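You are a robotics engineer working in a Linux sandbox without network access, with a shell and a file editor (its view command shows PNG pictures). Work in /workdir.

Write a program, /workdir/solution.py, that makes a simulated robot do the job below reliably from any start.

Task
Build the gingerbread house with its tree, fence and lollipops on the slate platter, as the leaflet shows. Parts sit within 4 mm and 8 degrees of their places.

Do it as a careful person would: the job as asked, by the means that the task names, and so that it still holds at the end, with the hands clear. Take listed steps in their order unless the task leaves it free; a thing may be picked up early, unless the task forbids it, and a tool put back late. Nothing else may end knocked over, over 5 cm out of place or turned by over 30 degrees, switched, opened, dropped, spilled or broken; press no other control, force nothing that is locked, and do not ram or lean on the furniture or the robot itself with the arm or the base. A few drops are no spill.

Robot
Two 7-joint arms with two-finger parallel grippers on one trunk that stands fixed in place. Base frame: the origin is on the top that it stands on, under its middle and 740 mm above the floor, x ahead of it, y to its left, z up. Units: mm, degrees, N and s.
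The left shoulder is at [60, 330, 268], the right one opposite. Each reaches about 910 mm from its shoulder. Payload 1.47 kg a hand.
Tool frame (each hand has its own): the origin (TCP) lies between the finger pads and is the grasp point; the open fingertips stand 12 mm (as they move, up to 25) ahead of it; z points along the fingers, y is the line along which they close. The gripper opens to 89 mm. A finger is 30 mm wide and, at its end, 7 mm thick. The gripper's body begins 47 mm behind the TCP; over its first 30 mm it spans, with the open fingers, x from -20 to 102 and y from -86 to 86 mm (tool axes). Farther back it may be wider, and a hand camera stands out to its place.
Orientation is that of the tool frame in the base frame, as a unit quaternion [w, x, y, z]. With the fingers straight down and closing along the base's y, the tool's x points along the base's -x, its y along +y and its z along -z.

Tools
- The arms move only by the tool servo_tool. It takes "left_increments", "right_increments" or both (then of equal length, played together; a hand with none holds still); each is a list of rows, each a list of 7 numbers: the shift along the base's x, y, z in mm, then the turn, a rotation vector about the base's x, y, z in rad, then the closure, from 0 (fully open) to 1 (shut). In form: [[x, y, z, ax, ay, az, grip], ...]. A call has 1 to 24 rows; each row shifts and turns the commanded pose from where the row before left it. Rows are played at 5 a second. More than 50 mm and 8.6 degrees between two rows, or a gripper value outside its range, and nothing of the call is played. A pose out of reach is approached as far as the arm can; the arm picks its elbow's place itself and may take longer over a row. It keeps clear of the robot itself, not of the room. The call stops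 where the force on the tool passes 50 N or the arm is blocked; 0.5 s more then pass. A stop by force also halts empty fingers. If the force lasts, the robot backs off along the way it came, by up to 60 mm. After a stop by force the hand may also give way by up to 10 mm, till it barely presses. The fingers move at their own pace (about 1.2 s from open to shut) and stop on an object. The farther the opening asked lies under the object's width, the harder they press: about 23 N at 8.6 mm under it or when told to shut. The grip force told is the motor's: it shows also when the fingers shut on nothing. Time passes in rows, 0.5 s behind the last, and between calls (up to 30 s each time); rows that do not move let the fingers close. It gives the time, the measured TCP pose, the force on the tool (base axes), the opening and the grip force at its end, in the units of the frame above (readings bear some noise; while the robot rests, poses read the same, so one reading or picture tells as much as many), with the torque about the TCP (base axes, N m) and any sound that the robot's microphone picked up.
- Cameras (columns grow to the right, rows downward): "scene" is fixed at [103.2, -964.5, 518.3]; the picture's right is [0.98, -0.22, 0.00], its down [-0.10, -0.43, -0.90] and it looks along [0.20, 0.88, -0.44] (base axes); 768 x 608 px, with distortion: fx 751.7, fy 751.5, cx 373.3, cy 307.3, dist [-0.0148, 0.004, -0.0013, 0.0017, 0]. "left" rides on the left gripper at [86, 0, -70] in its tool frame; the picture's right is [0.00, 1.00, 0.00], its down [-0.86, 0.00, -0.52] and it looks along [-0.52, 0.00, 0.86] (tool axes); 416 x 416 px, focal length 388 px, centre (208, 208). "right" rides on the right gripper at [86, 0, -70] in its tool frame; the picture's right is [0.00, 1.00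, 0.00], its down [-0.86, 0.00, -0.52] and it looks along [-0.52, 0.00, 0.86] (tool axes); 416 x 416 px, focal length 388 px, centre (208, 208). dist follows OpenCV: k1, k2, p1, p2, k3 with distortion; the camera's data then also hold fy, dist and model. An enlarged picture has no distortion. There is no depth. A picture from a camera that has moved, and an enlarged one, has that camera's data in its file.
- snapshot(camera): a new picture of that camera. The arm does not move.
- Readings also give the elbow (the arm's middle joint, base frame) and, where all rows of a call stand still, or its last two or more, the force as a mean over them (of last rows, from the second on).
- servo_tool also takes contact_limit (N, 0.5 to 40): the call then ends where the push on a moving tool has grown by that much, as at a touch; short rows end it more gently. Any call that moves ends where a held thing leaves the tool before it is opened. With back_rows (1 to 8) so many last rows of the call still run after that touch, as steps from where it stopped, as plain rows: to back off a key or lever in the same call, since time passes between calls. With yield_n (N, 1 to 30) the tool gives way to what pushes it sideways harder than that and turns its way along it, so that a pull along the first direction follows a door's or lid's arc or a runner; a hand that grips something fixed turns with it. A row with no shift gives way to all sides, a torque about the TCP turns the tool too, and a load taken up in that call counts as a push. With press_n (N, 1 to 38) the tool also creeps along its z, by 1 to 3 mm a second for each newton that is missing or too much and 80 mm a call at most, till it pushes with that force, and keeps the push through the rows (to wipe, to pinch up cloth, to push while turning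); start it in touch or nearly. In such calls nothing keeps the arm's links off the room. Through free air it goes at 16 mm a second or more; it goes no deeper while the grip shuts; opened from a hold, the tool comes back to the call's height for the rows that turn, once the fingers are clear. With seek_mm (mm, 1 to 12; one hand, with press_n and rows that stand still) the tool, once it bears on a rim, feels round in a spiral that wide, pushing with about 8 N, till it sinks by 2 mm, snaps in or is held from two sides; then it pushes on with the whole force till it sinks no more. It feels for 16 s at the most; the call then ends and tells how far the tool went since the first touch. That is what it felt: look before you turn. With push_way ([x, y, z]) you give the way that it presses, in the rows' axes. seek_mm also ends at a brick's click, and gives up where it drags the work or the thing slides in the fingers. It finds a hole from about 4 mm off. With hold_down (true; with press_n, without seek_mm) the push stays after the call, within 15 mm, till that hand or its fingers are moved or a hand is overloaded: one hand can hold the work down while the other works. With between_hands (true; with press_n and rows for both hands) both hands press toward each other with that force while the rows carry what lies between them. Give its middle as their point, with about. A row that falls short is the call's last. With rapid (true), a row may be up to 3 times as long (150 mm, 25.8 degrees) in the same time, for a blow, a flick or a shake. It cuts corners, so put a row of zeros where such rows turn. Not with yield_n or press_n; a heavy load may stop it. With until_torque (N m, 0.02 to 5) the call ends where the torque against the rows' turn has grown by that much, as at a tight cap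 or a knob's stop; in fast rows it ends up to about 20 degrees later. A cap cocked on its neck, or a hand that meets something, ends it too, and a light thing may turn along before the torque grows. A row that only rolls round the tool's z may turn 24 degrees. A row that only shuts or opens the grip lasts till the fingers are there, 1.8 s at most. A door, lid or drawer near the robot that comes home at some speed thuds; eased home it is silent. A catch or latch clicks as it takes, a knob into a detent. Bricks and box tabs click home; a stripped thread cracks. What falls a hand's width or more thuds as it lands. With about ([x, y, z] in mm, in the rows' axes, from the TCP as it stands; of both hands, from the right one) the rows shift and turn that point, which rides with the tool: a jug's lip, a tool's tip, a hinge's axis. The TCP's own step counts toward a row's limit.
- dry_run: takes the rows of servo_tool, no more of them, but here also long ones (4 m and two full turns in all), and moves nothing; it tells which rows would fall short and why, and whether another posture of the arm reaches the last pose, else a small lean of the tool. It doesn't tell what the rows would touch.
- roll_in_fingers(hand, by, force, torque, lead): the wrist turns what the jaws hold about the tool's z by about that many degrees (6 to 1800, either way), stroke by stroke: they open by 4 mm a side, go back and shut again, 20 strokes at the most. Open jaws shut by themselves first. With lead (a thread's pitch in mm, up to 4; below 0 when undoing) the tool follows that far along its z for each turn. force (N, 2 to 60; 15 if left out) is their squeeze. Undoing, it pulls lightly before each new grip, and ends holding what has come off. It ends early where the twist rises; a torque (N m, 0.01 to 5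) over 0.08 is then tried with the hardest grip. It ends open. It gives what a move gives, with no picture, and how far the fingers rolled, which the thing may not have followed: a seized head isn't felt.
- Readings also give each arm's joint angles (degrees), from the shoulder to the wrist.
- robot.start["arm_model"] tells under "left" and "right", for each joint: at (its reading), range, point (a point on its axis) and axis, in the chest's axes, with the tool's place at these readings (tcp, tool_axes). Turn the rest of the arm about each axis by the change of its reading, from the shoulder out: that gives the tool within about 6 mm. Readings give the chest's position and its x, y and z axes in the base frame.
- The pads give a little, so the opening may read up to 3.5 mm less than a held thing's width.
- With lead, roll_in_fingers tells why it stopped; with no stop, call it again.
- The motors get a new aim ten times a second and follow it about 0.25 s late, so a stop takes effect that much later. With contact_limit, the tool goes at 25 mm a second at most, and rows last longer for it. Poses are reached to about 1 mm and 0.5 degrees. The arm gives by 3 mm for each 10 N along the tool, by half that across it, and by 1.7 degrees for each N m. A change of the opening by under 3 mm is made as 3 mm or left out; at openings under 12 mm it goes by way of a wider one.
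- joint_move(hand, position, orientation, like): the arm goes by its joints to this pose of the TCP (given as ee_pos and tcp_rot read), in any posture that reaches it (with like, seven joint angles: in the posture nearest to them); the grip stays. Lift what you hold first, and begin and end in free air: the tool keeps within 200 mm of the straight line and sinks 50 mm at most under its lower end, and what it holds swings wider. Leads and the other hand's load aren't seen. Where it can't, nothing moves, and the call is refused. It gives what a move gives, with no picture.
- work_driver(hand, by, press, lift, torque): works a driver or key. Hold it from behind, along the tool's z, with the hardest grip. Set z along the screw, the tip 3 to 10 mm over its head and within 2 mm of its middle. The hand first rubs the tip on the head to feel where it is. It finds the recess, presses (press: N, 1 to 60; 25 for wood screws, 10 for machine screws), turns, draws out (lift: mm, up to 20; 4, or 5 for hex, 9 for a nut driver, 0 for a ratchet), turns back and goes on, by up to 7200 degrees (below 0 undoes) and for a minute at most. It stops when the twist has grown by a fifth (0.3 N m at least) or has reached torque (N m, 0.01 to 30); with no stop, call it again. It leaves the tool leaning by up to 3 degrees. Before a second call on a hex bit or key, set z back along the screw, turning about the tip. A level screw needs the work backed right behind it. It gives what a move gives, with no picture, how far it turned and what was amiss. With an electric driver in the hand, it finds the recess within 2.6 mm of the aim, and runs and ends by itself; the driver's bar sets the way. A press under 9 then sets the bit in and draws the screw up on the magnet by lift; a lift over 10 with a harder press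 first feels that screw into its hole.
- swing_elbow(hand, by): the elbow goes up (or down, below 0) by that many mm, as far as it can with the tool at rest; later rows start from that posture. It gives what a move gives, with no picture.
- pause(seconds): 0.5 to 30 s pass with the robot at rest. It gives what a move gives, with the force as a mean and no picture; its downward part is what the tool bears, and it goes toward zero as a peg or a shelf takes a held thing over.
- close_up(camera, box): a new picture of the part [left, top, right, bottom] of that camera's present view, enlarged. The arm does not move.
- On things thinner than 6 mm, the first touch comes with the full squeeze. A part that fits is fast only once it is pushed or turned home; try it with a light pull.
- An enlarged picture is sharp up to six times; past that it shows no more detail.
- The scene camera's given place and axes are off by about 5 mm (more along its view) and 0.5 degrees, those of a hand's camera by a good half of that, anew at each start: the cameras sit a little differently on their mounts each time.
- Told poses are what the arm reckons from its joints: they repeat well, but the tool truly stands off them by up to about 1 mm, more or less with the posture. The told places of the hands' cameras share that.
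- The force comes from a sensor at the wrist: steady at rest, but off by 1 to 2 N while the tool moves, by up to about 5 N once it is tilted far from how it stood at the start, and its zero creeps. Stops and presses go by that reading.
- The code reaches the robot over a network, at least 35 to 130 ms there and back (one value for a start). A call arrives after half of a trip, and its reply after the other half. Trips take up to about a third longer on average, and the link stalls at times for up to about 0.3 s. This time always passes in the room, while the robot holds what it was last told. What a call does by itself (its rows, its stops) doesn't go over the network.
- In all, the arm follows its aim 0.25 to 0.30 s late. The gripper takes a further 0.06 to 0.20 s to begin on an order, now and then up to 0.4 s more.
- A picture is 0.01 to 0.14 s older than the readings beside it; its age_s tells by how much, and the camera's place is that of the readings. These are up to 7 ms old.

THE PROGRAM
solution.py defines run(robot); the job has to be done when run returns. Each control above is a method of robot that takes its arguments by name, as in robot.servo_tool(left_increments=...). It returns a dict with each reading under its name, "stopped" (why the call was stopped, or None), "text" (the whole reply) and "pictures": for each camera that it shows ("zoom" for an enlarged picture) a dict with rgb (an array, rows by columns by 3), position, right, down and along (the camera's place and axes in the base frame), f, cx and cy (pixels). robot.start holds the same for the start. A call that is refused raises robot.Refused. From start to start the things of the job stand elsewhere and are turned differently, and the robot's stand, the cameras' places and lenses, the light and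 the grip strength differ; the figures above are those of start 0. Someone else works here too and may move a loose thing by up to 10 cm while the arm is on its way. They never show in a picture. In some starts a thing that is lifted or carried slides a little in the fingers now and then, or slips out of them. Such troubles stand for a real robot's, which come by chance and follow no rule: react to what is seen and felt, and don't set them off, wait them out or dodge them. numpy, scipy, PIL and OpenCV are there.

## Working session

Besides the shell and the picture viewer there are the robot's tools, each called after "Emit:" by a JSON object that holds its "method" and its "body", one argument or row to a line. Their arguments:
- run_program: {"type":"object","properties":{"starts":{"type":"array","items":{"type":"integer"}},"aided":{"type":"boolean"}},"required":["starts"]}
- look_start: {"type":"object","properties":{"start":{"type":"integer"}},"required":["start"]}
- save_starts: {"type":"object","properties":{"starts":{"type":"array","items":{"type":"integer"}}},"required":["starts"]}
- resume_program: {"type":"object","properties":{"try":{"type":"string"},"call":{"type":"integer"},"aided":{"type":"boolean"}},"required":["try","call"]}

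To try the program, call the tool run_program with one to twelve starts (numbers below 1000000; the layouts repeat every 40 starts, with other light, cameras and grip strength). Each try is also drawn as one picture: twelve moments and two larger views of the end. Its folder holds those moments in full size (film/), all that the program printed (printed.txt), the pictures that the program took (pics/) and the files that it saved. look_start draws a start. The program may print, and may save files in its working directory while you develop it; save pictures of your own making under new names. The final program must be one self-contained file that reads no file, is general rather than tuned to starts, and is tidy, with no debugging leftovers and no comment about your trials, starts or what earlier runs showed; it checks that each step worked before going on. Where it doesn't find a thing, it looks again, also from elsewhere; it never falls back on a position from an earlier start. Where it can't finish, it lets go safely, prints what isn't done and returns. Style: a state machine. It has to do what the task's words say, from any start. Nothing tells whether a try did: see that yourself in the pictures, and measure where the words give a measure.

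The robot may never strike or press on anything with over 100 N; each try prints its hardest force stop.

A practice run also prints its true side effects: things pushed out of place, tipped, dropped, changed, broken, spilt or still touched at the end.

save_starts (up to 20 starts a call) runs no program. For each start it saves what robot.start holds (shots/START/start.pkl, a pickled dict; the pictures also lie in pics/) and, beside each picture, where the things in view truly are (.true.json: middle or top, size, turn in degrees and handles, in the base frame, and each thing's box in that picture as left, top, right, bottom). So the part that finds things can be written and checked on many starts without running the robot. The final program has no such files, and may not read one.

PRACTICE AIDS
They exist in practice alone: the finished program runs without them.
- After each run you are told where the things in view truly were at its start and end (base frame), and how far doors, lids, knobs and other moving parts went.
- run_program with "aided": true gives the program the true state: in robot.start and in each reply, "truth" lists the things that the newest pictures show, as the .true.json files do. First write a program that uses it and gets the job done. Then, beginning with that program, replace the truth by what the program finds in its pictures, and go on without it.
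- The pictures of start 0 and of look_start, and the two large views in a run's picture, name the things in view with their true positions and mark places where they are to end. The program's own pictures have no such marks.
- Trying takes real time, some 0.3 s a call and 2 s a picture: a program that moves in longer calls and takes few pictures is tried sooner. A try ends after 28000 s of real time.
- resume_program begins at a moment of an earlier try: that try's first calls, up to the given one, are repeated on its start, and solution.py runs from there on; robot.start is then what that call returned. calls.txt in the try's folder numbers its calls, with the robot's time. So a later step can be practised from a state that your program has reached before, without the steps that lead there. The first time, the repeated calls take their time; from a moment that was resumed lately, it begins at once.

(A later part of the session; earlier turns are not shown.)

```bash
cd /workdir/dev; cat src/06_view.py src/07_fit.py src/08_find.py
```

```text
# ----------------------------------------------------------------------------- views

PICTURE_SIZE = 416
FOCAL_LENGTH = 388.0


def camera_pose(picture):
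    axes = np.column_stack([picture["right"], picture["down"], picture["along"]])
    return frame(Rotation.from_matrix(axes).as_matrix(), picture["position"])


def aiming(target, distance, azimuth, elevation):
    """The tool pose whose camera looks at a target, heading along azimuth and down by elevation."""
    looking_ahead = frame(np.column_stack([Y, Z, X]))
    camera = shift(*target) @ turn(Z, azimuth) @ turn(Y, elevation) @ shift(-distance) @ looking_ahead
    return camera @ inverse(CAMERA_MOUNT)


class View:
    """A picture, the pose of its camera and the parts of the robot that may hide things in it."""

    def __init__(self, picture, arm, arms):
        self.rgb = cv2.GaussianBlur(picture["rgb"].astype(np.float32), (0, 0), 0.5)
        self.f, self.centre = picture["f"], np.array([picture["cx"], picture["cy"]]) - 0.5
        self.shades = np.array(shades(self.rgb))
        self.table = np.median(self.shades[:, ::4, ::4], axis=(1, 2))
        self.arm = arm
        self.robot = np.vstack([a.volume(hand_spheres(a.opening)[FINGER_SPHERES:]) for a in arms])
        self.fingers = [finger for a in arms for finger in fingers(a.tool, a.opening)]
        self.told = camera_pose(picture)
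        self.pose = self.told @ arm.correction

    def project(self, points):
        p = apply(inverse(self.pose), points)
        return self.centre + self.f * p[..., :2] / np.maximum(p[..., 2:], 1.0)

    def colours(self, points):
        """The picture's colours at points, given in rows and columns."""
        return cv2.remap(self.rgb, self.project(points).astype(np.float32), None, cv2.INTER_LINEAR,
                         borderMode=cv2.BORDER_REPLICATE)

    def frames(self, pixels, border=3):
        return ((pixels > border) & (pixels < PICTURE_SIZE - 1 - border)).all(-1)


def strikes(origins, ways, lengths, things):
    """Which rays run into one of the things."""
    struck = np.zeros(len(origins), bool)
    for thing in things:
        p, d = apply(inverse(thing.pose), origins), ways @ thing.pose[:3, :3]
        ends = (np.array([thing.model.low, thing.model.high])[:, None] - p) / np.where(np.abs(d) < 1e-6, 1e-6, d)
        first, last = np.maximum(ends.min(0).max(1), 1.0), np.minimum(ends.max(0).min(1), lengths)
        rays = np.flatnonzero((first < last) & ~struck)
        if len(rays):
            t = np.linspace(first[rays], last[rays], min(int((last - first)[rays].max() / 2.5) + 3, 40))
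            struck[rays] = (thing.model.distance(p[rays] + t[..., None] * d[rays]) < -0.45).any(0)
    return struck


def hidden(eye, points, things, robot):
    """Which points the things or the robot's spheres hide from an eye."""
    ways, lengths = unit(eye - points), np.linalg.norm(eye - points, axis=1)
    robot = robot[np.linalg.norm(robot[:, :3] - eye, axis=1) > robot[:, 3] + 5]
    offsets = robot[:, :3] - points[:, None]
    along = np.clip(dot(offsets, ways[:, None]), 0, lengths[:, None])
    behind = (np.linalg.norm(offsets - along[..., None] * ways[:, None], axis=-1) < robot[:, 3]).any(1)
    return behind | strikes(points, ways, lengths, things)


def plan_view(arm, points, options, things, others, screens=()):
    """The posture for the best of the (cost, tool pose) options that shows the points, or None."""
    load, best = arm.load(), (np.inf, None)
    for cost, tool in sorted(options, key=lambda option: option[0]):
        if cost >= best[0]:
            break
        hand = place_spheres(tool, load)
        if room_gap(hand, things).min() < TRAVEL_MARGIN or sphere_gap(hand, others) < TRAVEL_MARGIN:
            continue
        eye = (tool @ CAMERA_MOUNT)[:3, 3]
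        cost += 4 * hidden(eye, points, [*things, *screens], np.vstack([hand, others])).sum() / max(len(points), 1)
        postures = arm.postures(tool)[::3] if cost < best[0] else []
        if len(postures):
            costs = cost + 0.3 * arm.awkwardness(postures) + np.abs(postures - arm.joints).sum(1) / 600
            postures, costs = postures[np.argsort(costs)[:30]], np.sort(costs)[:30]
            free = np.flatnonzero(arm_gap(arm, postures, load, things, others) > 10)
            if len(free) and costs[free[0]] < best[0] - 0.05 and plan_route(arm, postures[free[0]], things, others):
                best = costs[free[0]], postures[free[0]]
    return best


# ----------------------------------------------------------------------------- fitting models to views


def ramp(value, zero, one):
    return np.clip((value - zero) / (one - zero), 0, 1)


def shades(rgb):
    """Brightness, redness and yellowness of colours, as logarithms."""
    r, g, b = np.moveaxis(np.log(rgb + 6), -1, 0)
    return (r + g + b) / 3, r - g, g - b


def boundary(colour, inner, outer):
    """How well two shades, just inside and just outside an outline, suit a thing of this colour."""
    (light, red, yellow), (light_out, red_out, yellow_out) = inner, outer
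    if colour == "biscuit":
        return ramp(red, 0.42, 0.62) * ramp(red - red_out, 0.08, 0.35)
    if colour == "candy":
        return ramp(red, 0.65, 0.95) * ramp(red - red_out, 0.15, 0.5)
    if colour == "wood":
        return ramp(red, 0.12, 0.24) * ramp(red, 0.95, 0.75) * ramp(red + yellow - red_out - yellow_out, 0.03, 0.2)
    if colour == "gumdrop":
        return ramp(red, -0.15, -0.4) * ramp(red_out - red, 0.1, 0.4)
    if colour == "slate":
        return ramp(red + yellow, 0.35, 0.1) * ramp(light_out - light, 0.3, 0.8) * ramp(red_out + yellow_out, 0.0, 0.15)
    plain = ramp(np.abs(red) + np.abs(yellow), 0.55, 0.3)
    on_dark = plain * ramp(light - light_out, 0.15, 0.6)
    cooler = plain * ramp(red_out + yellow_out - red - yellow, 0.06, 0.22)
    on_wood = cooler * ramp(light - light_out, -1.1, -0.6)
    shaded = 0.5 * plain * ramp(light_out - light, 0.15, 0.4) * ramp(light_out - light, 2.0, 1.4)
    return {"icing": on_dark, "paper": on_wood, "white": np.max([on_dark, on_wood, shaded], axis=0)}[colour]


def outline(edges, pose, eye):
    """The points of a model's edges that lie on its outline from an eye, and their outward normals."""
    centres = apply(pose, edges[:, :3])
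    across = np.cross(edges[:, 3:6] @ pose[:3, :3].T, unit(eye - centres))
    facing = dot(unit(across), edges[:, 6:9] @ pose[:3, :3].T)
    sharp = np.linalg.norm(across, axis=1) > 0.25
    points, normals = [], []
    for sign in (-1, 1):
        keep = sharp & (sign * facing >= edges[:, 9] - 0.02)
        normals.append(sign * unit(across[keep]))
        points.append(centres[keep] + edges[keep, 10:] * normals[-1])
    return np.vstack(points), np.vstack(normals)


def open_outline(view, thing, colour, things):
    """The part of a thing's outline that a view shows against something of another colour."""
    eye = view.pose[:3, 3]
    points, normals = outline(thing.model.edges[colour], thing.pose, eye)
    keep = view.frames(view.project(points), 6)
    points, normals = points[keep], normals[keep]
    beside = points + 0.8 * normals
    keep = ~hidden(eye, beside, things + view.fingers, view.robot)
    if colour == "biscuit":
        biscuits = [t for t in things if colour in t.model.edges]
        keep &= ~strikes(beside + 0.7 * normals, unit(beside - eye), np.full(len(points), 500.0), biscuits)
    return points[keep], normals[keep]


def edge_offsets(view, colour, points, normals, reach):
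    """How far out along its normal each outline point is really seen, and how surely."""
    pixel = np.median(np.linalg.norm(points - view.pose[:3, 3], axis=1)) / view.f
    step = max(pixel / 2, 0.15)
    count = int(reach / step) + 5
    offsets = step * np.arange(-count, count + 1)
    line = view.colours(points[:, None] + offsets[:, None] * normals[:, None])
    inner, outer = (line[:, :-8] + line[:, 1:-7]) / 2, (line[:, 7:-1] + line[:, 8:]) / 2
    slope = np.maximum(dot(line[:, 5:-3] - line[:, 3:-5], unit(outer - inner)), 0)
    suits = boundary(colour, shades(inner), shades(outer))
    peaks = (slope[:, 1:-1] >= slope[:, :-2]) & (slope[:, 1:-1] > slope[:, 2:])
    nearness = np.exp(-0.5 * (offsets[5:-5] / reach) ** 2)
    merit = peaks * suits[:, 1:-1] * slope[:, 1:-1] ** 0.3 * nearness
    rows, best = np.arange(len(points)), merit.argmax(1) + 1
    before, at, after = (slope[rows, best + i] for i in (-1, 0, 1))
    fraction = np.clip(0.5 * (after - before) / np.maximum(2 * at - before - after, 1e-6), -0.5, 0.5)
    return offsets[best + 4] + step * fraction, suits[rows, best] * (merit.max(1) > 0), pixel


def displaced(pose, centre, axes, change):
    """A pose shifted along and turned about axes through a centre."""
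    rotation = Rotation.from_rotvec(axes @ change[3:]).as_matrix()
    return frame(rotation @ pose[:3, :3], centre + rotation @ (pose[:3, 3] - centre) + axes @ change[:3])


class Doubt:
    """How far a pose may be off, along and about axes through a centre (by default its origin)."""

    def __init__(self, shifts, turns, axes=np.eye(3), centre=None):
        self.axes, self.centre = axes, centre
        self.spread = np.concatenate([np.broadcast_to(shifts, 3), np.radians(np.broadcast_to(turns, 3))])

    def effect(self, points, normals, centre):
        return np.hstack([normals @ self.axes, np.cross(points - centre, normals) @ self.axes])


RESTING = Doubt((8, 8, 0.2), (0.1, 0.1, 6))
FREE = Doubt(8, 12)
ARM_PLAY = Doubt(0.6, 0.1)
NO_PLAY = Doubt(0.01, 0.01)
MOUNT_PLAY = Doubt(2.5, 0.35)


class Fit:
    """Moves the doubted things till their outlines meet the edges in the views.

    match: for each, the share of its open outline that met an edge; seen: that outline's point count;
    spread: what doubt is left about it. With calibrate, the cameras' mounts are corrected too.
    """

    def __init__(self, views, doubts, things, reach=6.0, play=ARM_PLAY, calibrate=False):
        self.views, self.doubts, self.play = views, doubts, play
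        self.things = [*doubts, *(t for t in things if t not in doubts)]
        self.mounts = {view.arm: view.arm.correction for view in views}
        self.anchors = {thing: (thing.pose, thing.pose[:3, 3] if doubt.centre is None else doubt.centre)
                        for thing, doubt in doubts.items()}
        unknowns = {**doubts, **dict.fromkeys(views, play),
                    **dict.fromkeys(self.mounts, MOUNT_PLAY if calibrate else NO_PLAY)}
        self.slots = {key: slice(6 * i, 6 * i + 6) for i, key in enumerate(unknowns)}
        self.prior = np.concatenate([doubt.spread for doubt in unknowns.values()]) ** -2.0
        self.change = np.zeros(len(self.prior))
        self.update()
        for span in (reach, reach, 0.6 * reach, 0.4 * reach, 1.5, 1.5):
            self.improve(max(span, 1.5))
        for view in views:
            if calibrate:
                view.arm.correction, view.arm.calibrated = self.mount(view.arm), True
            view.pose = view.told @ view.arm.correction

    def mount(self, arm):
        return self.mounts[arm] @ displaced(np.eye(4), np.zeros(3), np.eye(3), self.change[self.slots[arm]])

    def update(self):
        for thing, (pose, centre) in self.anchors.items():
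            thing.pose = displaced(pose, centre, self.doubts[thing].axes, self.change[self.slots[thing]])
        for view in self.views:
            pose = view.told @ self.mount(view.arm)
            view.pose = displaced(pose, pose[:3, 3], np.eye(3), self.change[self.slots[view]])

    def improve(self, reach):
        """One round: finds the edges near the outlines and solves for the changes, robustly."""
        found = [(np.zeros((0, len(self.prior))), *np.zeros((4, 0)))]
        for view, (number, thing) in itertools.product(self.views, enumerate(self.doubts)):
            for colour in thing.model.edges:
                points, normals = open_outline(view, thing, colour, self.things)
                if len(points):
                    offsets, sureness, pixel = edge_offsets(view, colour, points, normals, reach)
                    eye, effect = view.pose[:3, 3], np.zeros((len(points), len(self.prior)))
                    effect[:, self.slots[thing]] = self.doubts[thing].effect(points, normals, self.anchors[thing][1])
                    effect[:, self.slots[view]] = -self.play.effect(points, normals, eye)
                    effect[:, self.slots[view.arm]] = -Doubt(1, 1, view.pose[:3, :3]).effect(points, normals, eye)
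                    found.append((effect, offsets, sureness, np.full(len(points), 0.35 + 0.4 * pixel),
                                  np.full(len(points), number)))
        effect, offsets, sureness, noise, owner = map(np.concatenate, zip(*found))
        step = np.zeros(len(self.prior))
        for tolerance in np.array([1.0, 0.5, 0.3, 0.2]) * reach:
            misses = (offsets - effect @ step) / np.maximum(noise, tolerance)
            weighted = effect.T * (sureness / (1 + misses ** 2) ** 2 / (2 * noise) ** 2)
            information = weighted @ effect + np.diag(self.prior)
            step = np.linalg.solve(information, weighted @ offsets - self.prior * self.change)
        self.change += step
        self.update()
        met = (sureness > 0.2) & (np.abs(offsets - effect @ step) < 1.5 * noise)
        spread = np.sqrt(np.diag(np.linalg.inv(information)))
        self.seen = {thing: int((owner == i).sum()) for i, thing in enumerate(self.doubts)}
        self.match = {thing: met[owner == i].sum() / (self.seen[thing] + 3) for i, thing in enumerate(self.doubts)}
        self.spread = {thing: spread[self.slots[thing]] for thing in self.doubts}
# ----------------------------------------------------------------------------- finding things

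TABLE = ((-20, -720), (680, 420))
FLAT = turn(X, 90)
LEAFLET_LEAN = 36.0
GOOD_MATCH = 0.5


class Pattern:
    """A thing in one stance, with what rides on it, to be sought at any spot and heading.

    members: (kind, pose) pairs, the thing first; mark: a point of it that shows the colour;
    width: how coarsely its outline is probed; circle: after how many degrees it repeats.
    """

    def __init__(self, members, colour, mark, width=3.0, circle=360, doubt=RESTING):
        self.members, self.colour, self.width, self.doubt = members, colour, width, doubt
        self.mark = np.array(mark, float)
        probes = {}
        for kind, pose in members:
            for shade, edges in MODELS[kind].edges.items():
                points, normals = outline(edges, pose, 1e5 * (pose[:3, 1] if shade == "biscuit" else Z))
                depth = 2.2 if shade == "white" else width
                pairs = np.stack([points - depth * normals, points + width * normals], axis=1)
                probes[shade] = [*probes.get(shade, []), *(pairs - self.mark * (X + Y))]
        self.probes = {shade: np.array(pairs)[np.linspace(0, len(pairs) - 1, 60).astype(int)]
                       for shade, pairs in probes.items() if shade != "icing"}
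        radius = max(np.linalg.norm(pairs[..., :2], axis=-1).max() for pairs in self.probes.values())
        self.headings = np.linspace(0, circle, int(np.radians(circle) * radius / (1.6 * width)), endpoint=False)

    def pose(self, spot, degrees):
        return shift(*spot) @ turn(Z, degrees) @ shift(*-self.mark[:2]) @ self.members[0][1]

    def settle(self, views, pose, known):
        """The match and the members, fitted from a first guess at the thing's pose."""
        things = [Thing(self.members[0][0], pose)]
        things += [Thing(kind, pose @ place, things[0]) for kind, place in self.members[1:]]
        views = [view for view in views if view.frames(view.project(pose[:3, 3]), -120)]
        play = ARM_PLAY if all(view.arm.calibrated for view in views) else MOUNT_PLAY
        match = Fit(views, {things[0]: self.doubt}, known + things, 1.7 * self.width, play).match[things[0]]
        if len(things) > 1:
            fit = Fit(views, dict.fromkeys(things[1:], Doubt((1, 1, 0.2), 0.3)), known + things, 2.0, play)
            match = (match + np.mean(list(fit.match.values()))) / 2
        return match, things


def shades_at(view, points):
    """The shades that a view shows at points, and which of the points it frames."""
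    pixels = view.project(points)
    column, row = np.moveaxis(np.clip(pixels + 0.5, 0, PICTURE_SIZE - 1).astype(int), -1, 0)
    return view.shades[:, row, column], view.frames(pixels)


def marked_spots(views, pattern, region, known):
    """The spots of a grid that show the pattern's colour where no known thing accounts for it."""
    grid = np.mgrid[tuple(slice(low, high, pattern.width) for low, high in zip(*region))].reshape(2, -1).T
    points = np.column_stack([grid, np.full(len(grid), pattern.mark[2])])
    votes, chances = np.zeros((2, len(grid)))
    for view in views:
        shade, framed = shades_at(view, points)
        shown = framed & (boundary(pattern.colour, shade, view.table) > 0.3)
        marks, eye = np.flatnonzero(shown), view.pose[:3, 3]
        alike = [thing for thing in known if pattern.colour in thing.model.edges or thing.kind == "leaflet"]
        taken = strikes(np.tile(eye, (len(marks), 1)), unit(points[marks] - eye), np.full(len(marks), 2e3), alike)
        votes[marks[~taken]] += 1
        chances += framed
    return grid[(votes > 0) & (votes >= chances / 3)]


def guesses(views, pattern, region, known, count):
    """The likeliest distinct (score, pose) guesses for a pattern."""
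    spots = marked_spots(views, pattern, region, known)
    spot, turning = np.divmod(np.arange(len(spots) * len(pattern.headings)), len(pattern.headings))
    turns = spin(Z, np.radians(pattern.headings))
    for stride, kept in ((12, 20000), (5, 2500), (1, 2500)):
        scores = np.zeros(len(spot))
        for colour, pairs in pattern.probes.items():
            turned = np.einsum("hij,pkj->hpki", turns, pairs[::stride]).astype(np.float32)
            total, framed = np.zeros((2, len(spot)))
            for view in views:
                rows = np.flatnonzero(view.frames(view.project(np.insert(spots, 2, 0, axis=1)), -60)[spot])
                for part in np.array_split(rows, len(rows) // 20000 + 1):
                    shade, seen = shades_at(view, turned[turning[part]] + np.insert(spots[spot[part]], 2, 0, axis=1)[:, None, None])
                    inner, outer, seen = shade[..., 0], shade[..., 1], seen.all(-1)
                    total[part] += (seen * (boundary(colour, inner, outer) + boundary(colour, inner, view.table))).mean(1)
                    framed[part] += seen.mean(1)
            scores += total / (2 * framed + 0.5) / len(pattern.probes)
        best = np.argsort(-scores)[:kept]
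        spot, turning, scores = spot[best], turning[best], scores[best]
    found = []
    while len(spot) and len(found) < count:
        found.append((scores[0], pattern.pose(spots[spot[0]], pattern.headings[turning[0]])))
        apart = np.linalg.norm(spots[spot] - spots[spot[0]], axis=1) > 4 * pattern.width
        apart |= np.cos(np.radians(pattern.headings[turning] - pattern.headings[turning[0]])) < 0.95
        spot, turning, scores = spot[apart], turning[apart], scores[apart]
    return found


def find(views, patterns, known, region=TABLE, tries=4):
    """The things of the pattern that fits the views best, or None."""
    options = [(score, pattern, pose) for pattern in patterns
               for score, pose in guesses(views, pattern, region, known, tries)]
    options.sort(key=lambda option: -option[0])
    fitted = [pattern.settle(views, pose, known) for _, pattern, pose in options[:tries]]
    return max([(GOOD_MATCH, None), *fitted], key=lambda result: result[0])[1]


def platter_pattern():
    return Pattern([("platter", np.eye(4))], "slate", (0, -35, SLATE_TOP), 8.0)


def leaflet_pattern():
    return Pattern([("leaflet", turn(Y, LEAFLET_LEAN))], "paper", (7, 0, 10), 8.0)


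def rack_pattern(kind, riders):
    return Pattern([(kind, np.eye(4)), *riders], "wood", (0, 0, RACK_FLOOR), 4.0)


def lying(kind):
    """The pose of a part that lies on the table."""
    if kind == "candy stick":
        return shift(z=6) @ turn(Y, 90)
    if kind == "lollipop":
        return shift(z=BALL_RADIUS) @ turn(Y, 80)
    return shift(z=Biscuit.HALF_THICKNESS) @ FLAT


def lying_pattern(kind, support=0.0):
    """A part as it lies on a level support of this height."""
    members = [(kind, shift(z=support) @ lying(kind))]
    if kind == "roof":
        return Pattern(members, "gumdrop", (0, 0, support + 14), circle=180)
    if kind == "candy stick":
        return Pattern(members, "candy", (8, 0, support + 10), 2.5)
    if kind == "lollipop":
        return Pattern(members, "candy", (0, 0, support + BALL_RADIUS), 2.5, doubt=Doubt((8, 8, 0.5), (4, 4, 10)))
    return Pattern(members, "biscuit", (15, -12, support + 6))
```

```bash
cd /workdir/dev; cat src/09_plan.py src/10_stock.py
```

```text
# ----------------------------------------------------------------------------- grasps

APPROACH = 70.0
STANDOFF = 15.0
FLIPS = [np.eye(4), turn(Z, 180)]


class Grasp:
    """A pose of the shut tool in a part's frame, and the part's width between the fingers."""

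    def __init__(self, tool, width, cost=0.0, clearance=12.0):
        self.tool, self.width, self.cost = tool, width, cost
        self.opening = min(width + clearance, FULL_OPENING)


def pinch(tips, width):
    """The tool pose whose fingertips' middle has the given pose."""
    return tips @ shift(z=-tip_reach(width))


def grasps(thing):
    """The ways to take a part so that it can be put in its place."""
    if thing.kind == "roof":
        return [Grasp(pinch(turn(Y, a) @ shift(y=4.5 + abs(lean) / 3.9) @ turn(X, 90) @ turn(Y, lean), 16), 16,
                      0.1 * (a % 90 > 0) + abs(lean) / 8, 16)
                for a in range(0, 360, 30) for lean in (0, -12, 12, -22, 22)]
    if thing.kind == "candy stick":
        return [Grasp(pinch(turn(Y, 90) @ shift(z=3.0 - abs(lean) / 8) @ turn(Y, lean) @ turn(X, roll) @ flip, 12), 12,
                      abs(lean) / 12 + abs(roll) / 8)
                for lean in (0, -20, 20) for roll in (0, -10, 10) for flip in FLIPS]
    if thing.kind == "lollipop":
        found = []
        for lean, flip in itertools.product((0, 22, 30, 38, 46), FLIPS):
            tips = turn(Y, 100 + lean) @ shift(lean / 4.6, 0, 6.0 - lean / 30)
            found.append(Grasp(pinch(tips @ flip, 19), 2 * BALL_RADIUS, (lean / 46) ** 2, 15))
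        return found
    top = thing.model.high[2]
    return [Grasp(pinch(shift(z=top - depth) @ POINTING_DOWN @ flip, 6), 6, (22 - depth) / 12)
            for depth in (22, 17, 14) for flip in FLIPS]


def loose_grasps(thing):
    """The ways to take a part that is only to be laid down elsewhere; they reach into tighter corners."""
    found = []
    if thing.kind == "lollipop":
        leans = [(0, 0), (0, 9), (15, 3.3), (15, 9), (30, 6.5), (30, 9.5), (42, 9.5)]
        for azimuth, (lean, offset), side, roll in itertools.product(range(0, 360, 15), leans, (-1, 1), (0, -12, 12)):
            tips = shift(*thing.pose[:3, 3]) @ turn(Z, azimuth) @ turn(Y, 180 + side * lean) @ turn(X, roll) \
                @ shift(-side * offset, 0, 6.0 - lean / 30 - abs(roll) / 7)
            cost = abs(dot(tips[:3, 1], thing.pose[:3, 2])) + offset / 10 + abs(roll) / 8
            found.append(Grasp(inverse(thing.pose) @ pinch(tips, 19), 2 * BALL_RADIUS, cost, 10))
        return found
    if thing.kind == "candy stick":
        for end, lean, roll, flip in itertools.product((-56, 56), (0, -25, 25), (0, -22, 22, -34, 34), FLIPS):
            tips = turn(Y, 90) @ shift(x=end * 47 / 56) @ turn(X, roll) @ turn(Y, lean) @ shift(end * 9 / 56, 0, 3.0) @ flip
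            found.append(Grasp(pinch(tips, 12), 12, 2 + abs(lean) / 20 + abs(roll) / 20, 8))
    return grasps(thing) + found


def likenesses(kind):
    """The turns that leave a part as it is."""
    if kind == "roof":
        return [np.eye(4), turn(Y, 180)]
    if kind == "candy stick":
        return [np.eye(4), turn(X, 180)]
    return [turn(Z, a) for a in range(0, 360, 20 if kind == "lollipop" else 180)]


def misfit(thing, goal):
    """By how many mm and degrees a part is off a goal."""
    distance = np.linalg.norm(thing.middle - Thing(thing.kind, goal).middle)
    if thing.kind == "lollipop":
        return distance, angle_between(thing.pose[:3, 2], goal[:3, 2])
    if thing.kind == "candy stick":
        return distance, min(angle_between(thing.pose[:3, 2], s * goal[:3, 2]) for s in (-1, 1))
    return distance, min(gap(thing.pose, goal @ likeness)[1] for likeness in likenesses(thing.kind))


class Landing:
    """A pose on a base (or on the table) to which a part is let down from a height."""

    def __init__(self, kind, pose, height, base=None, cost=0.0):
        self.ghost, self.height, self.cost = Thing(kind, pose, base), height, cost

    @property
    def way(self):
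        return -self.ghost.pose[:3, 1] if self.ghost.kind == "roof" else -Z

    def above(self, height):
        return moved(self.ghost.pose, -height * self.way)


class Transfer:
    """One arm's plan to take a part and let it down at a landing."""

    def __init__(self, cost, arm, part, grasp, landing, pick_posture, place_posture):
        self.cost, self.arm, self.part, self.grasp, self.landing = cost, arm, part, grasp, landing
        self.pick_posture, self.place_posture = pick_posture, place_posture


def lean_cost(tool):
    lean = angle_between(tool[:3, 2], -Z)
    return (lean / 50) ** 2 if lean < 70 else np.inf


def plan_pick(rig, arm, pose, grasp, things):
    tool = pose @ grasp.tool
    return plan_reach(arm, [tool @ shift(z=-APPROACH), tool], grasp.opening, things, rig.other_volume(arm, True))


def plan_place(rig, arm, grasp, landing, things):
    tools = [landing.above(height) @ grasp.tool for height in (landing.height + STANDOFF, 0)]
    return plan_reach(arm, tools, grasp.width + 8, things, rig.other_volume(arm, True))


def plan_transfer(rig, part, options, landings, things):
    """The cheapest Transfer of a part, with one of the grasps, to one of the landings; or None."""
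    rest = [t for t in things if t is not part]
    best, limit = None, np.inf
    for grasp, arm in itertools.product(sorted(options, key=lambda g: g.cost), rig.arms.values()):
        costs = [grasp.cost + landing.cost + lean_cost(landing.ghost.pose @ grasp.tool) for landing in landings]
        pick = min(costs) < limit and plan_pick(rig, arm, part.pose, grasp, things)
        for landing, cost in zip(landings, costs):
            place = pick and cost + pick[0] < limit and plan_place(rig, arm, grasp, landing, rest)
            if place and cost + pick[0] + place[0] < limit:
                best = Transfer(cost + pick[0] + place[0], arm, part, grasp, landing, pick[1], place[1])
                limit = best.cost - 0.05
    return best


def plan_relay(rig, part, spots, landings, things):
    """The cheapest Transfer of a part to a spot on the table from which it can go to a landing; or None."""
    rest, stops = [t for t in things if t is not part], []
    for spot, degrees in itertools.product(spots, range(0, 360, 60)):
        pose = shift(*spot) @ turn(Z, degrees) @ lying(part.kind)
        ghost = Thing(part.kind, pose)
        onward = plan_transfer(rig, ghost, grasps(ghost), landings, rest + [ghost])
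        if onward:
            stops.append(Landing(part.kind, pose, 12, cost=onward.cost))
    stops = sorted(stops, key=lambda stop: stop.cost)[:12]
    return stops and plan_transfer(rig, part, loose_grasps(part), stops, things) or None
# ----------------------------------------------------------------------------- keeping track

OVERVIEW = {"left": [(200, 110), (440, 90)], "right": [(200, -190), (440, -200), (440, -500), (210, -520)]}
NUDGED = Doubt((1.5, 1.5, 0.2), (0.1, 0.1, 0.5))


class Table:
    """What is known to be on the table, and the looking that tells it."""

    def __init__(self, rig):
        self.rig = rig
        self.things = [Thing("trunk", np.eye(4))]
        self.things += [Thing("arm foot", shift(*arm.shoulder[:2])) for arm in rig.arms.values()]
        # Till the leaflet has been seen, the arms keep out of the far side's lower part.
        self.unseen = [Thing("leaflet", shift(420, y) @ turn(Y, LEAFLET_LEAN)) for y in (-100, -400)]

    def of(self, kind):
        return [thing for thing in self.things if thing.kind == kind]

    @property
    def platter(self):
        return self.of("platter")[0]

    def in_hand(self):
        return [arm.held for arm in self.rig.arms.values() if arm.held is not None]

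    def obstacles(self):
        return [thing for thing in self.things if thing not in self.in_hand()] + self.unseen

    def missing(self):
        return KIT - collections.Counter(thing.kind for thing in self.things)

    def picture(self, arm, target=None, radius=None):
        """A view from where the arm stands; with a target, enlarged to a radius round it."""
        self.rig.rest()
        if radius is None:
            reply = self.rig.robot.snapshot(camera=arm.side)
        else:
            p = apply(inverse(arm.tool @ CAMERA_MOUNT), target)
            half = int(np.clip(FOCAL_LENGTH * radius / max(p[2], 1), 35, PICTURE_SIZE / 2))
            column, row = np.clip(PICTURE_SIZE / 2 + FOCAL_LENGTH * p[:2] / max(p[2], 1), half, PICTURE_SIZE - half)
            box = [int(column) - half, int(row) - half, int(column) + half, int(row) + half]
            reply = self.rig.robot.close_up(camera=arm.side, box=box)
        return View(next(iter(reply["pictures"].values())), arm, self.rig.arms.values())

    def visit(self, arms, points, options, sweep=(0, 0, 0)):
        """Takes one of the arms to the best viewpoint among (cost, tool pose) options. Tells which, or None.

        Room is left for the other arm to move by sweep.
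        """
        things = self.obstacles()
        for _ in range(2):
            plans = {}
            for arm in arms:
                others = self.rig.other_volume(arm)
                others = np.vstack([others, others + (*sweep, 0)]) if any(sweep) else others
                plans[arm] = plan_view(arm, points, options, things, others, self.in_hand())
            arm = min(arms, key=lambda a: plans[a][0])
            if plans[arm][1] is None:
                break
            try:
                self.rig.travel(arm, plans[arm][1], things)
                return arm
            except NoWay:
                continue
        return None

    def look(self, target, distance, azimuth, elevation, arms=None):
        """A list of one view of a target, from about the given direction; empty where there is no way."""
        arms = arms or [arm for arm in self.rig.arms.values() if arm.held is None]
        options = [(abs(a) / 50 + abs(e) / 30, aiming(target, distance, azimuth + a, min(elevation + e, 90)))
                   for a in range(-80, 81, 20) for e in (-12, 0, 12, 24)]
        arm = self.visit(arms, target[None] + 30 * Z, options)
        return [self.picture(arm)] if arm else []

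    def overview(self, offset=(0, 0)):
        """Views of the whole table from above."""
        views = []
        for side, spots in OVERVIEW.items():
            arm = self.rig.arms[side]
            self.rig.park(self.rig.other(arm), self.obstacles())
            for x, y in np.add(spots, offset):
                options = [(abs(a) / 20 + lean / 10, aiming((x, y, 0), 490, a, 90 - lean))
                           for a in (0, -20, 20) for lean in ((0, 5) if x < 300 else (5, 10))]
                if self.visit([arm], np.array([[x, y, 200.0]]), options):
                    views.append(self.picture(arm))
            self.rig.park(arm, self.obstacles())
        return views

    def seek(self, views, patterns, region=TABLE):
        """Adds the things of the best fitting pattern to the known ones, and tells them."""
        found = find(views, patterns, self.things, region) or []
        self.things += found
        return found

    def calibrate(self, views):
        """Learns how the cameras sit on their mounts, from views of the platter from both sides."""
        centre = self.platter.middle
        for arm in self.rig.arms.values():
            views += self.look(centre, 290, -70, 65, [arm]) + self.look(centre, 290, 70, 65, [arm])
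            self.rig.park(arm, self.obstacles())
        Fit(views, {self.platter: RESTING}, self.things, 8.0, calibrate=True)

    def seek_rack(self, views, kind):
        """Finds a rack with its biscuits, and makes sure of them from two more sides."""
        pattern = rack_pattern(kind, list(zip(PACKING[kind], CHANNELS)))
        found = self.seek(views, [pattern])
        if found:
            centre = found[0].pose[:3, 3] + 30 * Z
            views += self.look(centre, 330, -35, 55) + self.look(centre, 330, 35, 55)
            self.things = [thing for thing in self.things if thing not in found]
            if not self.seek(views, [pattern], (centre[:2] - 25, centre[:2] + 25)):
                self.things += found

    def seek_lying(self, views, kind, region=TABLE):
        supports = (6, 0) if kind == "candy stick" else (0,)
        found = self.seek(views, [lying_pattern(kind, support) for support in supports], region)
        if found and kind == "candy stick" and found[0].pose[2, 3] > 9 and not self.of("stick rest"):
            self.things.append(Thing("stick rest", shift(*found[0].pose[:2, 3]) @ turn(Z, bearing(found[0].pose[:3, 2]))))
        return found

    def free_spots(self, count=5):
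        """Spots where the table is bare, with the most room round them."""
        views = self.overview()
        spots = np.mgrid[150:560:20, -580:200:20].reshape(2, -1).T
        ring = [r * heading(a) for r in (15, 35, 55, 70) for a in range(0, 360, 30)]
        points = np.insert(spots, 2, 0, axis=1)[:, None] + ring
        bare = np.zeros(points.shape[:2], bool)
        for view in views:
            (light, *tints), framed = shades_at(view, points)
            plain = np.abs(np.moveaxis(tints, 0, -1) - view.table[1:]).max(-1) < 0.14
            bare |= framed & plain & (light > view.table[0] - 0.7)
        centres = np.insert(spots, 2, 30, axis=1)
        room = np.min([thing.distance(centres) for thing in self.obstacles()], axis=0)
        merit = np.minimum(room, 110) - 0.1 * np.linalg.norm(centres - self.platter.middle, axis=1)
        chosen = []
        for i in np.argsort(-merit):
            if bare[i].mean() > 0.95 and room[i] > 60 and all(np.linalg.norm(spots[i] - s) > 70 for s in chosen):
                chosen.append(spots[i])
        return chosen[:count]

    def take_stock(self, views, region=TABLE):
        """Checks the known things against the views, and seeks those that have gone."""
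        for base in [self.platter, *(rack for kind in PACKING for rack in self.of(kind))]:
            before = base.pose
            fit = Fit(views, {base: NUDGED}, self.things)
            if fit.seen[base] > 150 and fit.match[base] < 0.4:
                rest = [thing for thing in self.things if base not in (thing, thing.base)]
                riders = [(thing.kind, thing.offset) for thing in self.things if thing.base is base]
                found = find(views, [platter_pattern() if base is self.platter else rack_pattern(base.kind, riders)], rest)
                base.pose = found[0].pose if found else before
        for part in [thing for thing in self.things if thing.kind in KIT and thing not in self.in_hand()]:
            fit = Fit(views, {part: Doubt(1.5, 2)}, self.things, 4.0)
            if fit.seen[part] > 60 and fit.match[part] < 0.35:
                self.things.remove(part)
        for kind in list(self.missing().elements()):
            self.seek_lying(views, kind, region)
```

```bash
cd /workdir/dev; cat src/11_machine.py; cat x/dev.py; cat mk.sh build.py; cat vf.py; cat feas.py
```

```text
# ----------------------------------------------------------------------------- the state machine

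BITE = 1.9          # the fingers are asked for this much less than a part's width: a gentle grip
MAX_FAILURES = 8


class Builder:
    """Each state is a method that returns the next state, or None at the end."""

    def __init__(self, robot):
        self.rig = Rig(robot)
        self.table = Table(self.rig)
        self.step = self.plan = self.suspect = None
        self.watching = False
        self.failures = collections.Counter()

    def run(self):
        state = self.survey
        while state is not None:
            try:
                state = state()
            except Trouble as trouble:
                print(f"{self.step.name if self.step else 'survey'}: {trouble}")
                self.failures[self.step] += 1
                state = self.recover if self.failures[self.step] < MAX_FAILURES else None

    def goal(self, step):
        return self.table.platter.pose @ step.pose

    def survey(self):
        table = self.table
        views = table.overview(25 * self.failures[None] * heading(100 * self.failures[None])[:2])
        if not table.of("platter") and not table.seek(views, [platter_pattern()]):
            raise Trouble("the platter is not in sight")
        if table.unseen and table.seek(views, [leaflet_pattern()]):
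            table.unseen = []
        table.calibrate(views)
        for kind in PACKING:
            if not table.of(kind):
                table.seek_rack(views, kind)
        for kind in list(table.missing().elements()):
            table.seek_lying(views, kind)
        if table.missing():
            raise Trouble(f"not in sight: {', '.join(table.missing())}")
        return self.choose

    def choose(self):
        table = self.table
        self.step = step = next((s for s in STEPS if all(thing.step is not s for thing in table.things)), None)
        if step is None:
            return self.inspect
        parts = [part for part in table.of(step.kind) if part.step is None]
        if not parts:
            return self.search
        landings = [Landing(step.kind, self.goal(step) @ likeness, step.height, table.platter)
                    for likeness in likenesses(step.kind)]
        plans = [plan_transfer(self.rig, part, grasps(part), landings, table.obstacles()) for part in parts]
        self.plan = min(filter(None, plans), key=lambda plan: plan.cost, default=None)
        if self.plan is None:
            self.plan = plan_relay(self.rig, parts[0], table.free_spots(), landings, table.obstacles())
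        if self.plan is None:
            print("no plan for", step.name)
            return self.inspect
        return self.approach

    def approach(self):
        """Brings the hand over the part and makes sure of where that is."""
        rig, table, arm, part = self.rig, self.table, self.plan.arm, self.plan.part
        self.suspect = part.middle
        rig.park(rig.other(arm), table.obstacles())
        rig.jaws(arm, self.plan.grasp.opening)
        rig.travel(arm, self.plan.pick_posture, table.obstacles())
        seen = Thing(part.kind, part.pose)
        doubt = Doubt((3, 3, 0.4), (1, 1, 3))
        if Fit([table.picture(arm)], {seen: doubt}, [t for t in table.things if t is not part]).match[seen] < 0.4:
            raise Trouble("the part is not where it was")
        part.pose = seen.pose
        return self.pick

    def pick(self):
        rig, arm, part, grasp = self.rig, self.plan.arm, self.plan.part, self.plan.grasp
        tool = part.pose @ grasp.tool
        rig.move(arm, [tool @ shift(z=-APPROACH + 15)])
        rig.glide(arm, [tool], 4, contact_limit=5)
        if gap(arm.tool, tool)[0] > 3:
            raise Trouble("the fingers met something on their way to the part")
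        rig.jaws(arm, grasp.width - BITE)
        if arm.squeeze < SLACK_GRIP:
            raise Trouble("the fingers closed on nothing")
        arm.hold(part)
        return self.carry

    def carry(self):
        rig, arm, things = self.rig, self.plan.arm, self.table.obstacles()
        lifts = [moved(arm.tool, height * Z) for height in range(0, 130, 10)]
        free = [tool for tool in lifts if room_gap(place_spheres(tool, arm.load()), things).min() >= TRAVEL_MARGIN]
        rig.move(arm, free[:1] or [lifts[3]], 12)
        rig.travel(arm, self.plan.place_posture, things)
        self.watching = False
        return self.align if self.plan.landing.ghost.base else self.set_down

    def set_down(self):
        """Lays the part on the table, to take it anew."""
        arm, part, landing = self.plan.arm, self.plan.part, self.plan.landing
        self.rig.move(arm, [landing.above(landing.height + 8) @ inverse(arm.grip)], 8)
        self.rig.glide(arm, [landing.above(-1) @ inverse(arm.grip)], 1.5, contact_limit=4)
        self.let_go(arm)
        return self.choose

    def let_go(self, arm):
        arm.held = None
        self.rig.jaws(arm, self.plan.grasp.width + 8)
        self.rig.move(arm, [arm.tool @ shift(z=-APPROACH)], 12)

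    def watch(self, avoid):
        """Takes the free hand's camera to where it sees the part and its place, not from the avoided eyes' side."""
        table, arm, part, landing = self.table, self.plan.arm, self.plan.part, self.plan.landing
        target = (part.middle + landing.ghost.middle) / 2
        points = np.vstack([apply(part.pose, part.model.spheres()[:, :3]),
                            apply(table.platter.pose, table.platter.model.spheres()[::2, :3]) + 4 * Z])
        options = []
        for azimuth, elevation, distance in itertools.product(range(-180, 180, 20), (20, 30, 45, 60), (240, 320)):
            cost = 2 * (1 - abs(dot(heading(azimuth), arm.tool[:3, 1]))) + abs(elevation - 30) / 40 + distance / 400
            cost += sum(5 * ramp(angle_between(heading(azimuth), (target - eye) * (X + Y)), 60, 20) for eye in avoid)
            options.append((cost, aiming(target, distance, azimuth, elevation)))
        self.watching = table.visit([self.rig.other(arm)], points[np.linalg.norm(points - target, axis=1) < 100],
                                    options, landing.ghost.middle - part.middle) is not None

    def measure(self):
        """Learns from both hands' cameras how the part sits in the fingers and where its place is."""
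        table, arm, part = self.table, self.plan.arm, self.plan.part
        target = (part.middle + self.plan.landing.ghost.middle) / 2
        views, believed, platter = [table.picture(arm)], part.pose, table.platter.pose
        doubt = Doubt((3, 1, 4), (2, 5, 2), arm.tool[:3, :3], arm.tool[:3, 3])
        for _ in range(3):
            if not self.watching or len(views) > 1:
                self.watch([view.pose[:3, 3] for view in views[1:]])
            if self.watching:
                views.append(table.picture(self.rig.other(arm), target, 95 if part.kind != "lollipop" else 70))
            for swing in (0, -12, 12):
                part.pose = arm.tool @ turn(Y, swing) @ inverse(arm.tool) @ believed
                table.platter.pose = platter
                fit = Fit(views, {table.platter: NUDGED, part: doubt}, table.things)
                if min(fit.match.values()) > GOOD_MATCH:
                    return arm.hold(part)
        part.pose, table.platter.pose = believed, platter
        raise Trouble("the part or the platter is not seen as expected")

    def align(self):
        arm, part, landing = self.plan.arm, self.plan.part, self.plan.landing
        for _ in range(5):
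            self.measure()
            distance, angle = gap(part.pose, landing.above(landing.height))
            if distance < 1.5 and angle < 1.5:
                return self.insert
            self.rig.move(arm, [landing.above(landing.height) @ inverse(arm.grip)], 6)
        raise Trouble("the part does not line up with its place")

    def insert(self):
        arm, part, landing = self.plan.arm, self.plan.part, self.plan.landing
        tools = [landing.above(height) @ inverse(arm.grip) for height in (landing.height - 3, -3)]
        self.rig.glide(arm, tools, 1.3, contact_limit=4)
        self.measure()
        distance, angle = misfit(part, landing.ghost.pose)
        if distance > 3 or angle > 5:
            raise Trouble("the part did not go home")
        return self.release

    def release(self):
        self.let_go(self.plan.arm)
        self.plan.part.ride(self.table.platter)
        return self.check

    def check(self):
        table, arm, part = self.table, self.plan.arm, self.plan.part
        views = [table.picture(arm), table.picture(self.rig.other(arm), part.middle, 95)]
        fit = Fit(views, {table.platter: NUDGED, part: Doubt(2, 4)}, table.things)
        part.step = self.step
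        self.rig.park(self.rig.other(arm), table.obstacles())
        return self.choose

    def recover(self):
        """Gets the hand clear after a trouble, and picks the state from which to go on."""
        rig, table = self.rig, self.table
        if self.plan is None:
            return self.search if self.step else self.survey
        arm, part, landing = self.plan.arm, self.plan.part, self.plan.landing
        if arm.held is None:
            if room_gap(place_spheres(arm.tool, arm.load()), table.obstacles()).min() < TRAVEL_MARGIN:
                rig.jaws(arm, max(arm.opening, self.plan.grasp.opening))
                rig.move(arm, [arm.tool @ shift(z=-APPROACH)], 12)
            return self.search
        if arm.squeeze < SLACK_GRIP:
            self.suspect, arm.held = part.middle, None
            table.things.remove(part)
            rig.jaws(arm, self.plan.grasp.opening)
            rig.move(arm, [moved(arm.tool, max(30, 170 - arm.tool[2, 3]) * Z)], 12)
            return self.search
        offset = landing.ghost.middle - part.middle
        if np.linalg.norm(offset) < landing.height + STANDOFF:
            rig.move(arm, [moved(arm.tool, (dot(offset, landing.way) - landing.height - STANDOFF) * landing.way)], 6)
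        rig.park(rig.other(arm), table.obstacles())
        place = plan_place(rig, arm, self.plan.grasp, landing, table.obstacles())
        if place:
            self.plan.place_posture = place[1]
        return self.carry

    def search(self):
        """Looks round the suspect spot from several sides, then over the whole table."""
        table, self.plan = self.table, None
        for arm in self.rig.arms.values():
            self.rig.park(arm, table.obstacles())
        spot = np.append(self.suspect[:2], 20)
        views = table.look(spot, 420, 0, 90)
        for azimuth in (-70, 70, 0):
            views += table.look(spot, 360, azimuth, 55)
        table.take_stock(views, (spot[:2] - 160, spot[:2] + 160))
        if table.missing():
            table.take_stock(views + table.overview())
        if table.missing():
            print(f"not in sight: {', '.join(table.missing())}")
            return self.inspect
        return self.choose

    def inspect(self):
        for arm in self.rig.arms.values():
            self.rig.park(arm, self.table.obstacles())
        return None


def run(robot):
    Builder(robot).run()
import pickle, time, sys
class Rec:
    def __init__(s,robot): s._r=robot; s.start=robot.start; s.Refused=robot.Refused; s.calls=[]; s.last=None; s.time=0
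    def __getattr__(s,n):
        f=getattr(s._r,n)
        def g(**a):
            try: r=f(**a)
            except s.Refused as e: s.calls.append((n,a,str(e))); note('REFUSED',n,str(e)[:150]); raise
            s.calls.append((n,a,{k:v for k,v in r.items() if k not in('pictures','truth')})); s.last=r; s.time=r.get('time',s.time)
            if r.get('stopped') and 'contact_limit' not in a: note('STOPPED',n,r['stopped'][:150])
            return r
        return g
LOG=[]; FITS=[]; NOTES=[]; B=None
def note(*a): NOTES.append('%4d %4.0f '%(len(B.rig.robot.calls),B.rig.robot.time)+' '.join(str(x) for x in a))
_print=print
def print(*a,**k): note('PRINT',*a); _print(*a,**k)
np.set_printoptions(precision=1,suppress=True,linewidth=200)
_picture=Table.picture
def picture(s,arm,*a,**k):
    v=_picture(s,arm,*a,**k); r=s.rig.robot.last; A=s.rig.arms
    v.i=len(LOG)
    LOG.append(dict(name=B.state+' '+(B.step.name if B.step else ''),side=arm.side,picture=next(iter(r['pictures'].values())),truth=r.get('truth'),call=len(s.rig.robot.calls),
        tools={k:a.tool for k,a in A.items()},joints={k:a.joints for k,a in A.items()},openings={k:a.opening for k,a in A.items()},corr={k:a.correction for k,a in A.items()},
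        things=[(t.kind,t.pose.copy(),t.step and t.step.name) for t in s.things],held={k:(None if a.held is None else s.things.index(a.held),a.grip) for k,a in A.items()}))
    return v
Table.picture=picture
_fit=Fit.__init__
def fit_init(s,views,doubts,things,*a,**k):
    before=[t.pose for t in doubts]; _fit(s,views,doubts,things,*a,**k)
    if sys._getframe(1).f_code.co_name=='settle': return
    FITS.append(dict(state=B.state,views=[v.i for v in views],poses=[v.pose for v in views],things=[(t.kind,t.pose.copy()) for t in s.things],n=len(doubts),before=before,match=list(s.match.values())))
    out=[]
    for t,b in zip(doubts,before):
        ax=doubts[t].axes
        out.append('%s m%.2f/%d %s %s'%(t.kind[:7],s.match[t],s.seen[t],(t.middle-Thing(t.kind,b).middle)@ax,np.degrees(rotation_vector(b,t.pose))@ax) if t.kind!='platter' else 'P m%.2f/%d %s'%(s.match[t],s.seen[t],(t.pose-b)[:2,3]))
    note('   fit#%d'%(len(FITS)-1),[v.i for v in views][-4:],' | '.join(out))
Fit.__init__=fit_init
def wrap(name):
    f=getattr(Builder,name)
    def g(s):
        s.state=name; t0=time.process_time()
        if name in('approach',): note('==',s.step.name,s.plan.arm.side,'cost %.1f'%s.plan.cost)
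        try: return f(s)
        finally:
            x=''
            if s.plan and name in('pick','carry','insert','align'): a=s.plan.arm; x='open %.1f squeeze %.1f'%(a.opening,a.squeeze)
            if s.plan and name in('insert','check'): x+=' misfit %.1f %.1f'%misfit(s.plan.part,s.plan.landing.ghost.pose)
            dt=time.process_time()-t0
            if x or dt>8: note(name,x,'cpu %.0f'%dt)
    g.__name__=name
    setattr(Builder,name,g)
for n in [n for n,f in vars(Builder).items() if callable(f) and f.__code__.co_argcount==1 and n not in('run','measure')]: wrap(n)
def run(robot):
    global B
    robot=Rec(robot); B=Builder(robot); B.state=''
    try: B.run()
    finally:
        open('notes.txt','w').write('\n'.join(NOTES)+'\n')
        pickle.dump(dict(start=robot.start,log=LOG,fits=FITS,calls=robot.calls),open('log.pkl','wb'))
cd /workdir; python3 dev/build.py dev/lib.py dev/x/truth.py dev/x/viz.py; python3 dev/build.py solution.py dev/x/dev.py $@; python3 -m py_compile solution.py && python3 -m pyflakes solution.py 2>/dev/null | head
import sys,glob
# usage: build.py out [extra files...]   (concatenates dev/src/*.py and the extras)
out=sys.argv[1]
parts=[open(f).read() for f in sorted(glob.glob('/workdir/dev/src/*.py'))]+[open(f).read() for f in sys.argv[2:]]
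open(out,'w').write('\n\n\n'.join(p.strip('\n') for p in parts)+'\n')
from lib import *
# vf.py RUN SCALE COLS fit numbers...
D=load(sys.argv[1]); rig=mkrig(D); ims=[]
for n in map(int,sys.argv[4:]):
    F=D['fits'][n]; T=[Thing(k,p) for k,p in F['things']]
    for i,p in zip(F['views'],F['poses']):
        v=mkview(D,i,rig); v.pose=p
        ims.append(draw(v,T[:F['n']],T,float(sys.argv[2]),'#%d %d %s'%(n,i,v.name)))
sheet(ims,int(sys.argv[3]))
from lib import *
import json
def layout(n):
    D=dict(start=pickle.load(open(f'../shots/{n}/start.pkl','rb')))
    tr=[json.load(open(f)) for f in glob.glob(f'../shots/{n}/**/*.true.json',recursive=True)]
    tr=[t['things'] if isinstance(t,dict) else t for t in tr]
    for f in glob.glob(f'../runs/008_start{n}/log.pkl'): tr+=[l['truth'] for l in pickle.load(open(f,'rb'))['log']]
    things=fixtures()+true_things(tr)
    for t in list(things):
        if t.kind=='candy stick': things.append(Thing("stick rest", shift(*t.pose[:2, 3]) @ turn(Z, bearing(t.pose[:3, 2]))))
    return mkrig(D),things
def spots(things,P):
    S=np.mgrid[150:560:20,-580:200:20].reshape(2,-1).T; c=np.insert(S,2,30,axis=1)
    room=np.min([t.distance(c) for t in things],axis=0); merit=np.minimum(room,110)-0.1*np.linalg.norm(c-P.middle,axis=1); ch=[]
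    for i in np.argsort(-merit):
        if room[i]>60 and S[i][1]<P.middle[1]+300 and all(np.linalg.norm(S[i]-s)>70 for s in ch): ch.append(S[i])
    return ch[:5]
if __name__=='__main__':
 for n in map(int,sys.argv[1:]):
  rig,things=layout(n)
  P=[t for t in things if t.kind=='platter'][0]
  out=[];t0=time.time()
  for st in STEPS:
    c=[t for t in things if t.kind==st.kind and t.step is None]; G=P.pose@st.pose
    if not c: out.append('-'); things.append(Thing(st.kind,G)); things[-1].step=st; continue
    Ls=[Landing(st.kind,G@s,st.height) for s in likenesses(st.kind)]
    p=min(filter(None,[plan_transfer(rig,th,grasps(th),Ls,things) for th in c]),key=lambda p:p.cost,default=None); tag=''
    if p is None: p=plan_relay(rig,c[0],spots(things,P),Ls,things); tag='R'
    th=p.part if p else c[0]
    out.append('NONE%s'%th.pose[:2,3].round() if p is None else '%s%s%.1f'%(tag,p.arm.side[0],p.cost))
    th.pose=G; th.step=st
  print('%-3d'%n,*out,'%.0fs'%(time.time()-t0),flush=True)
```

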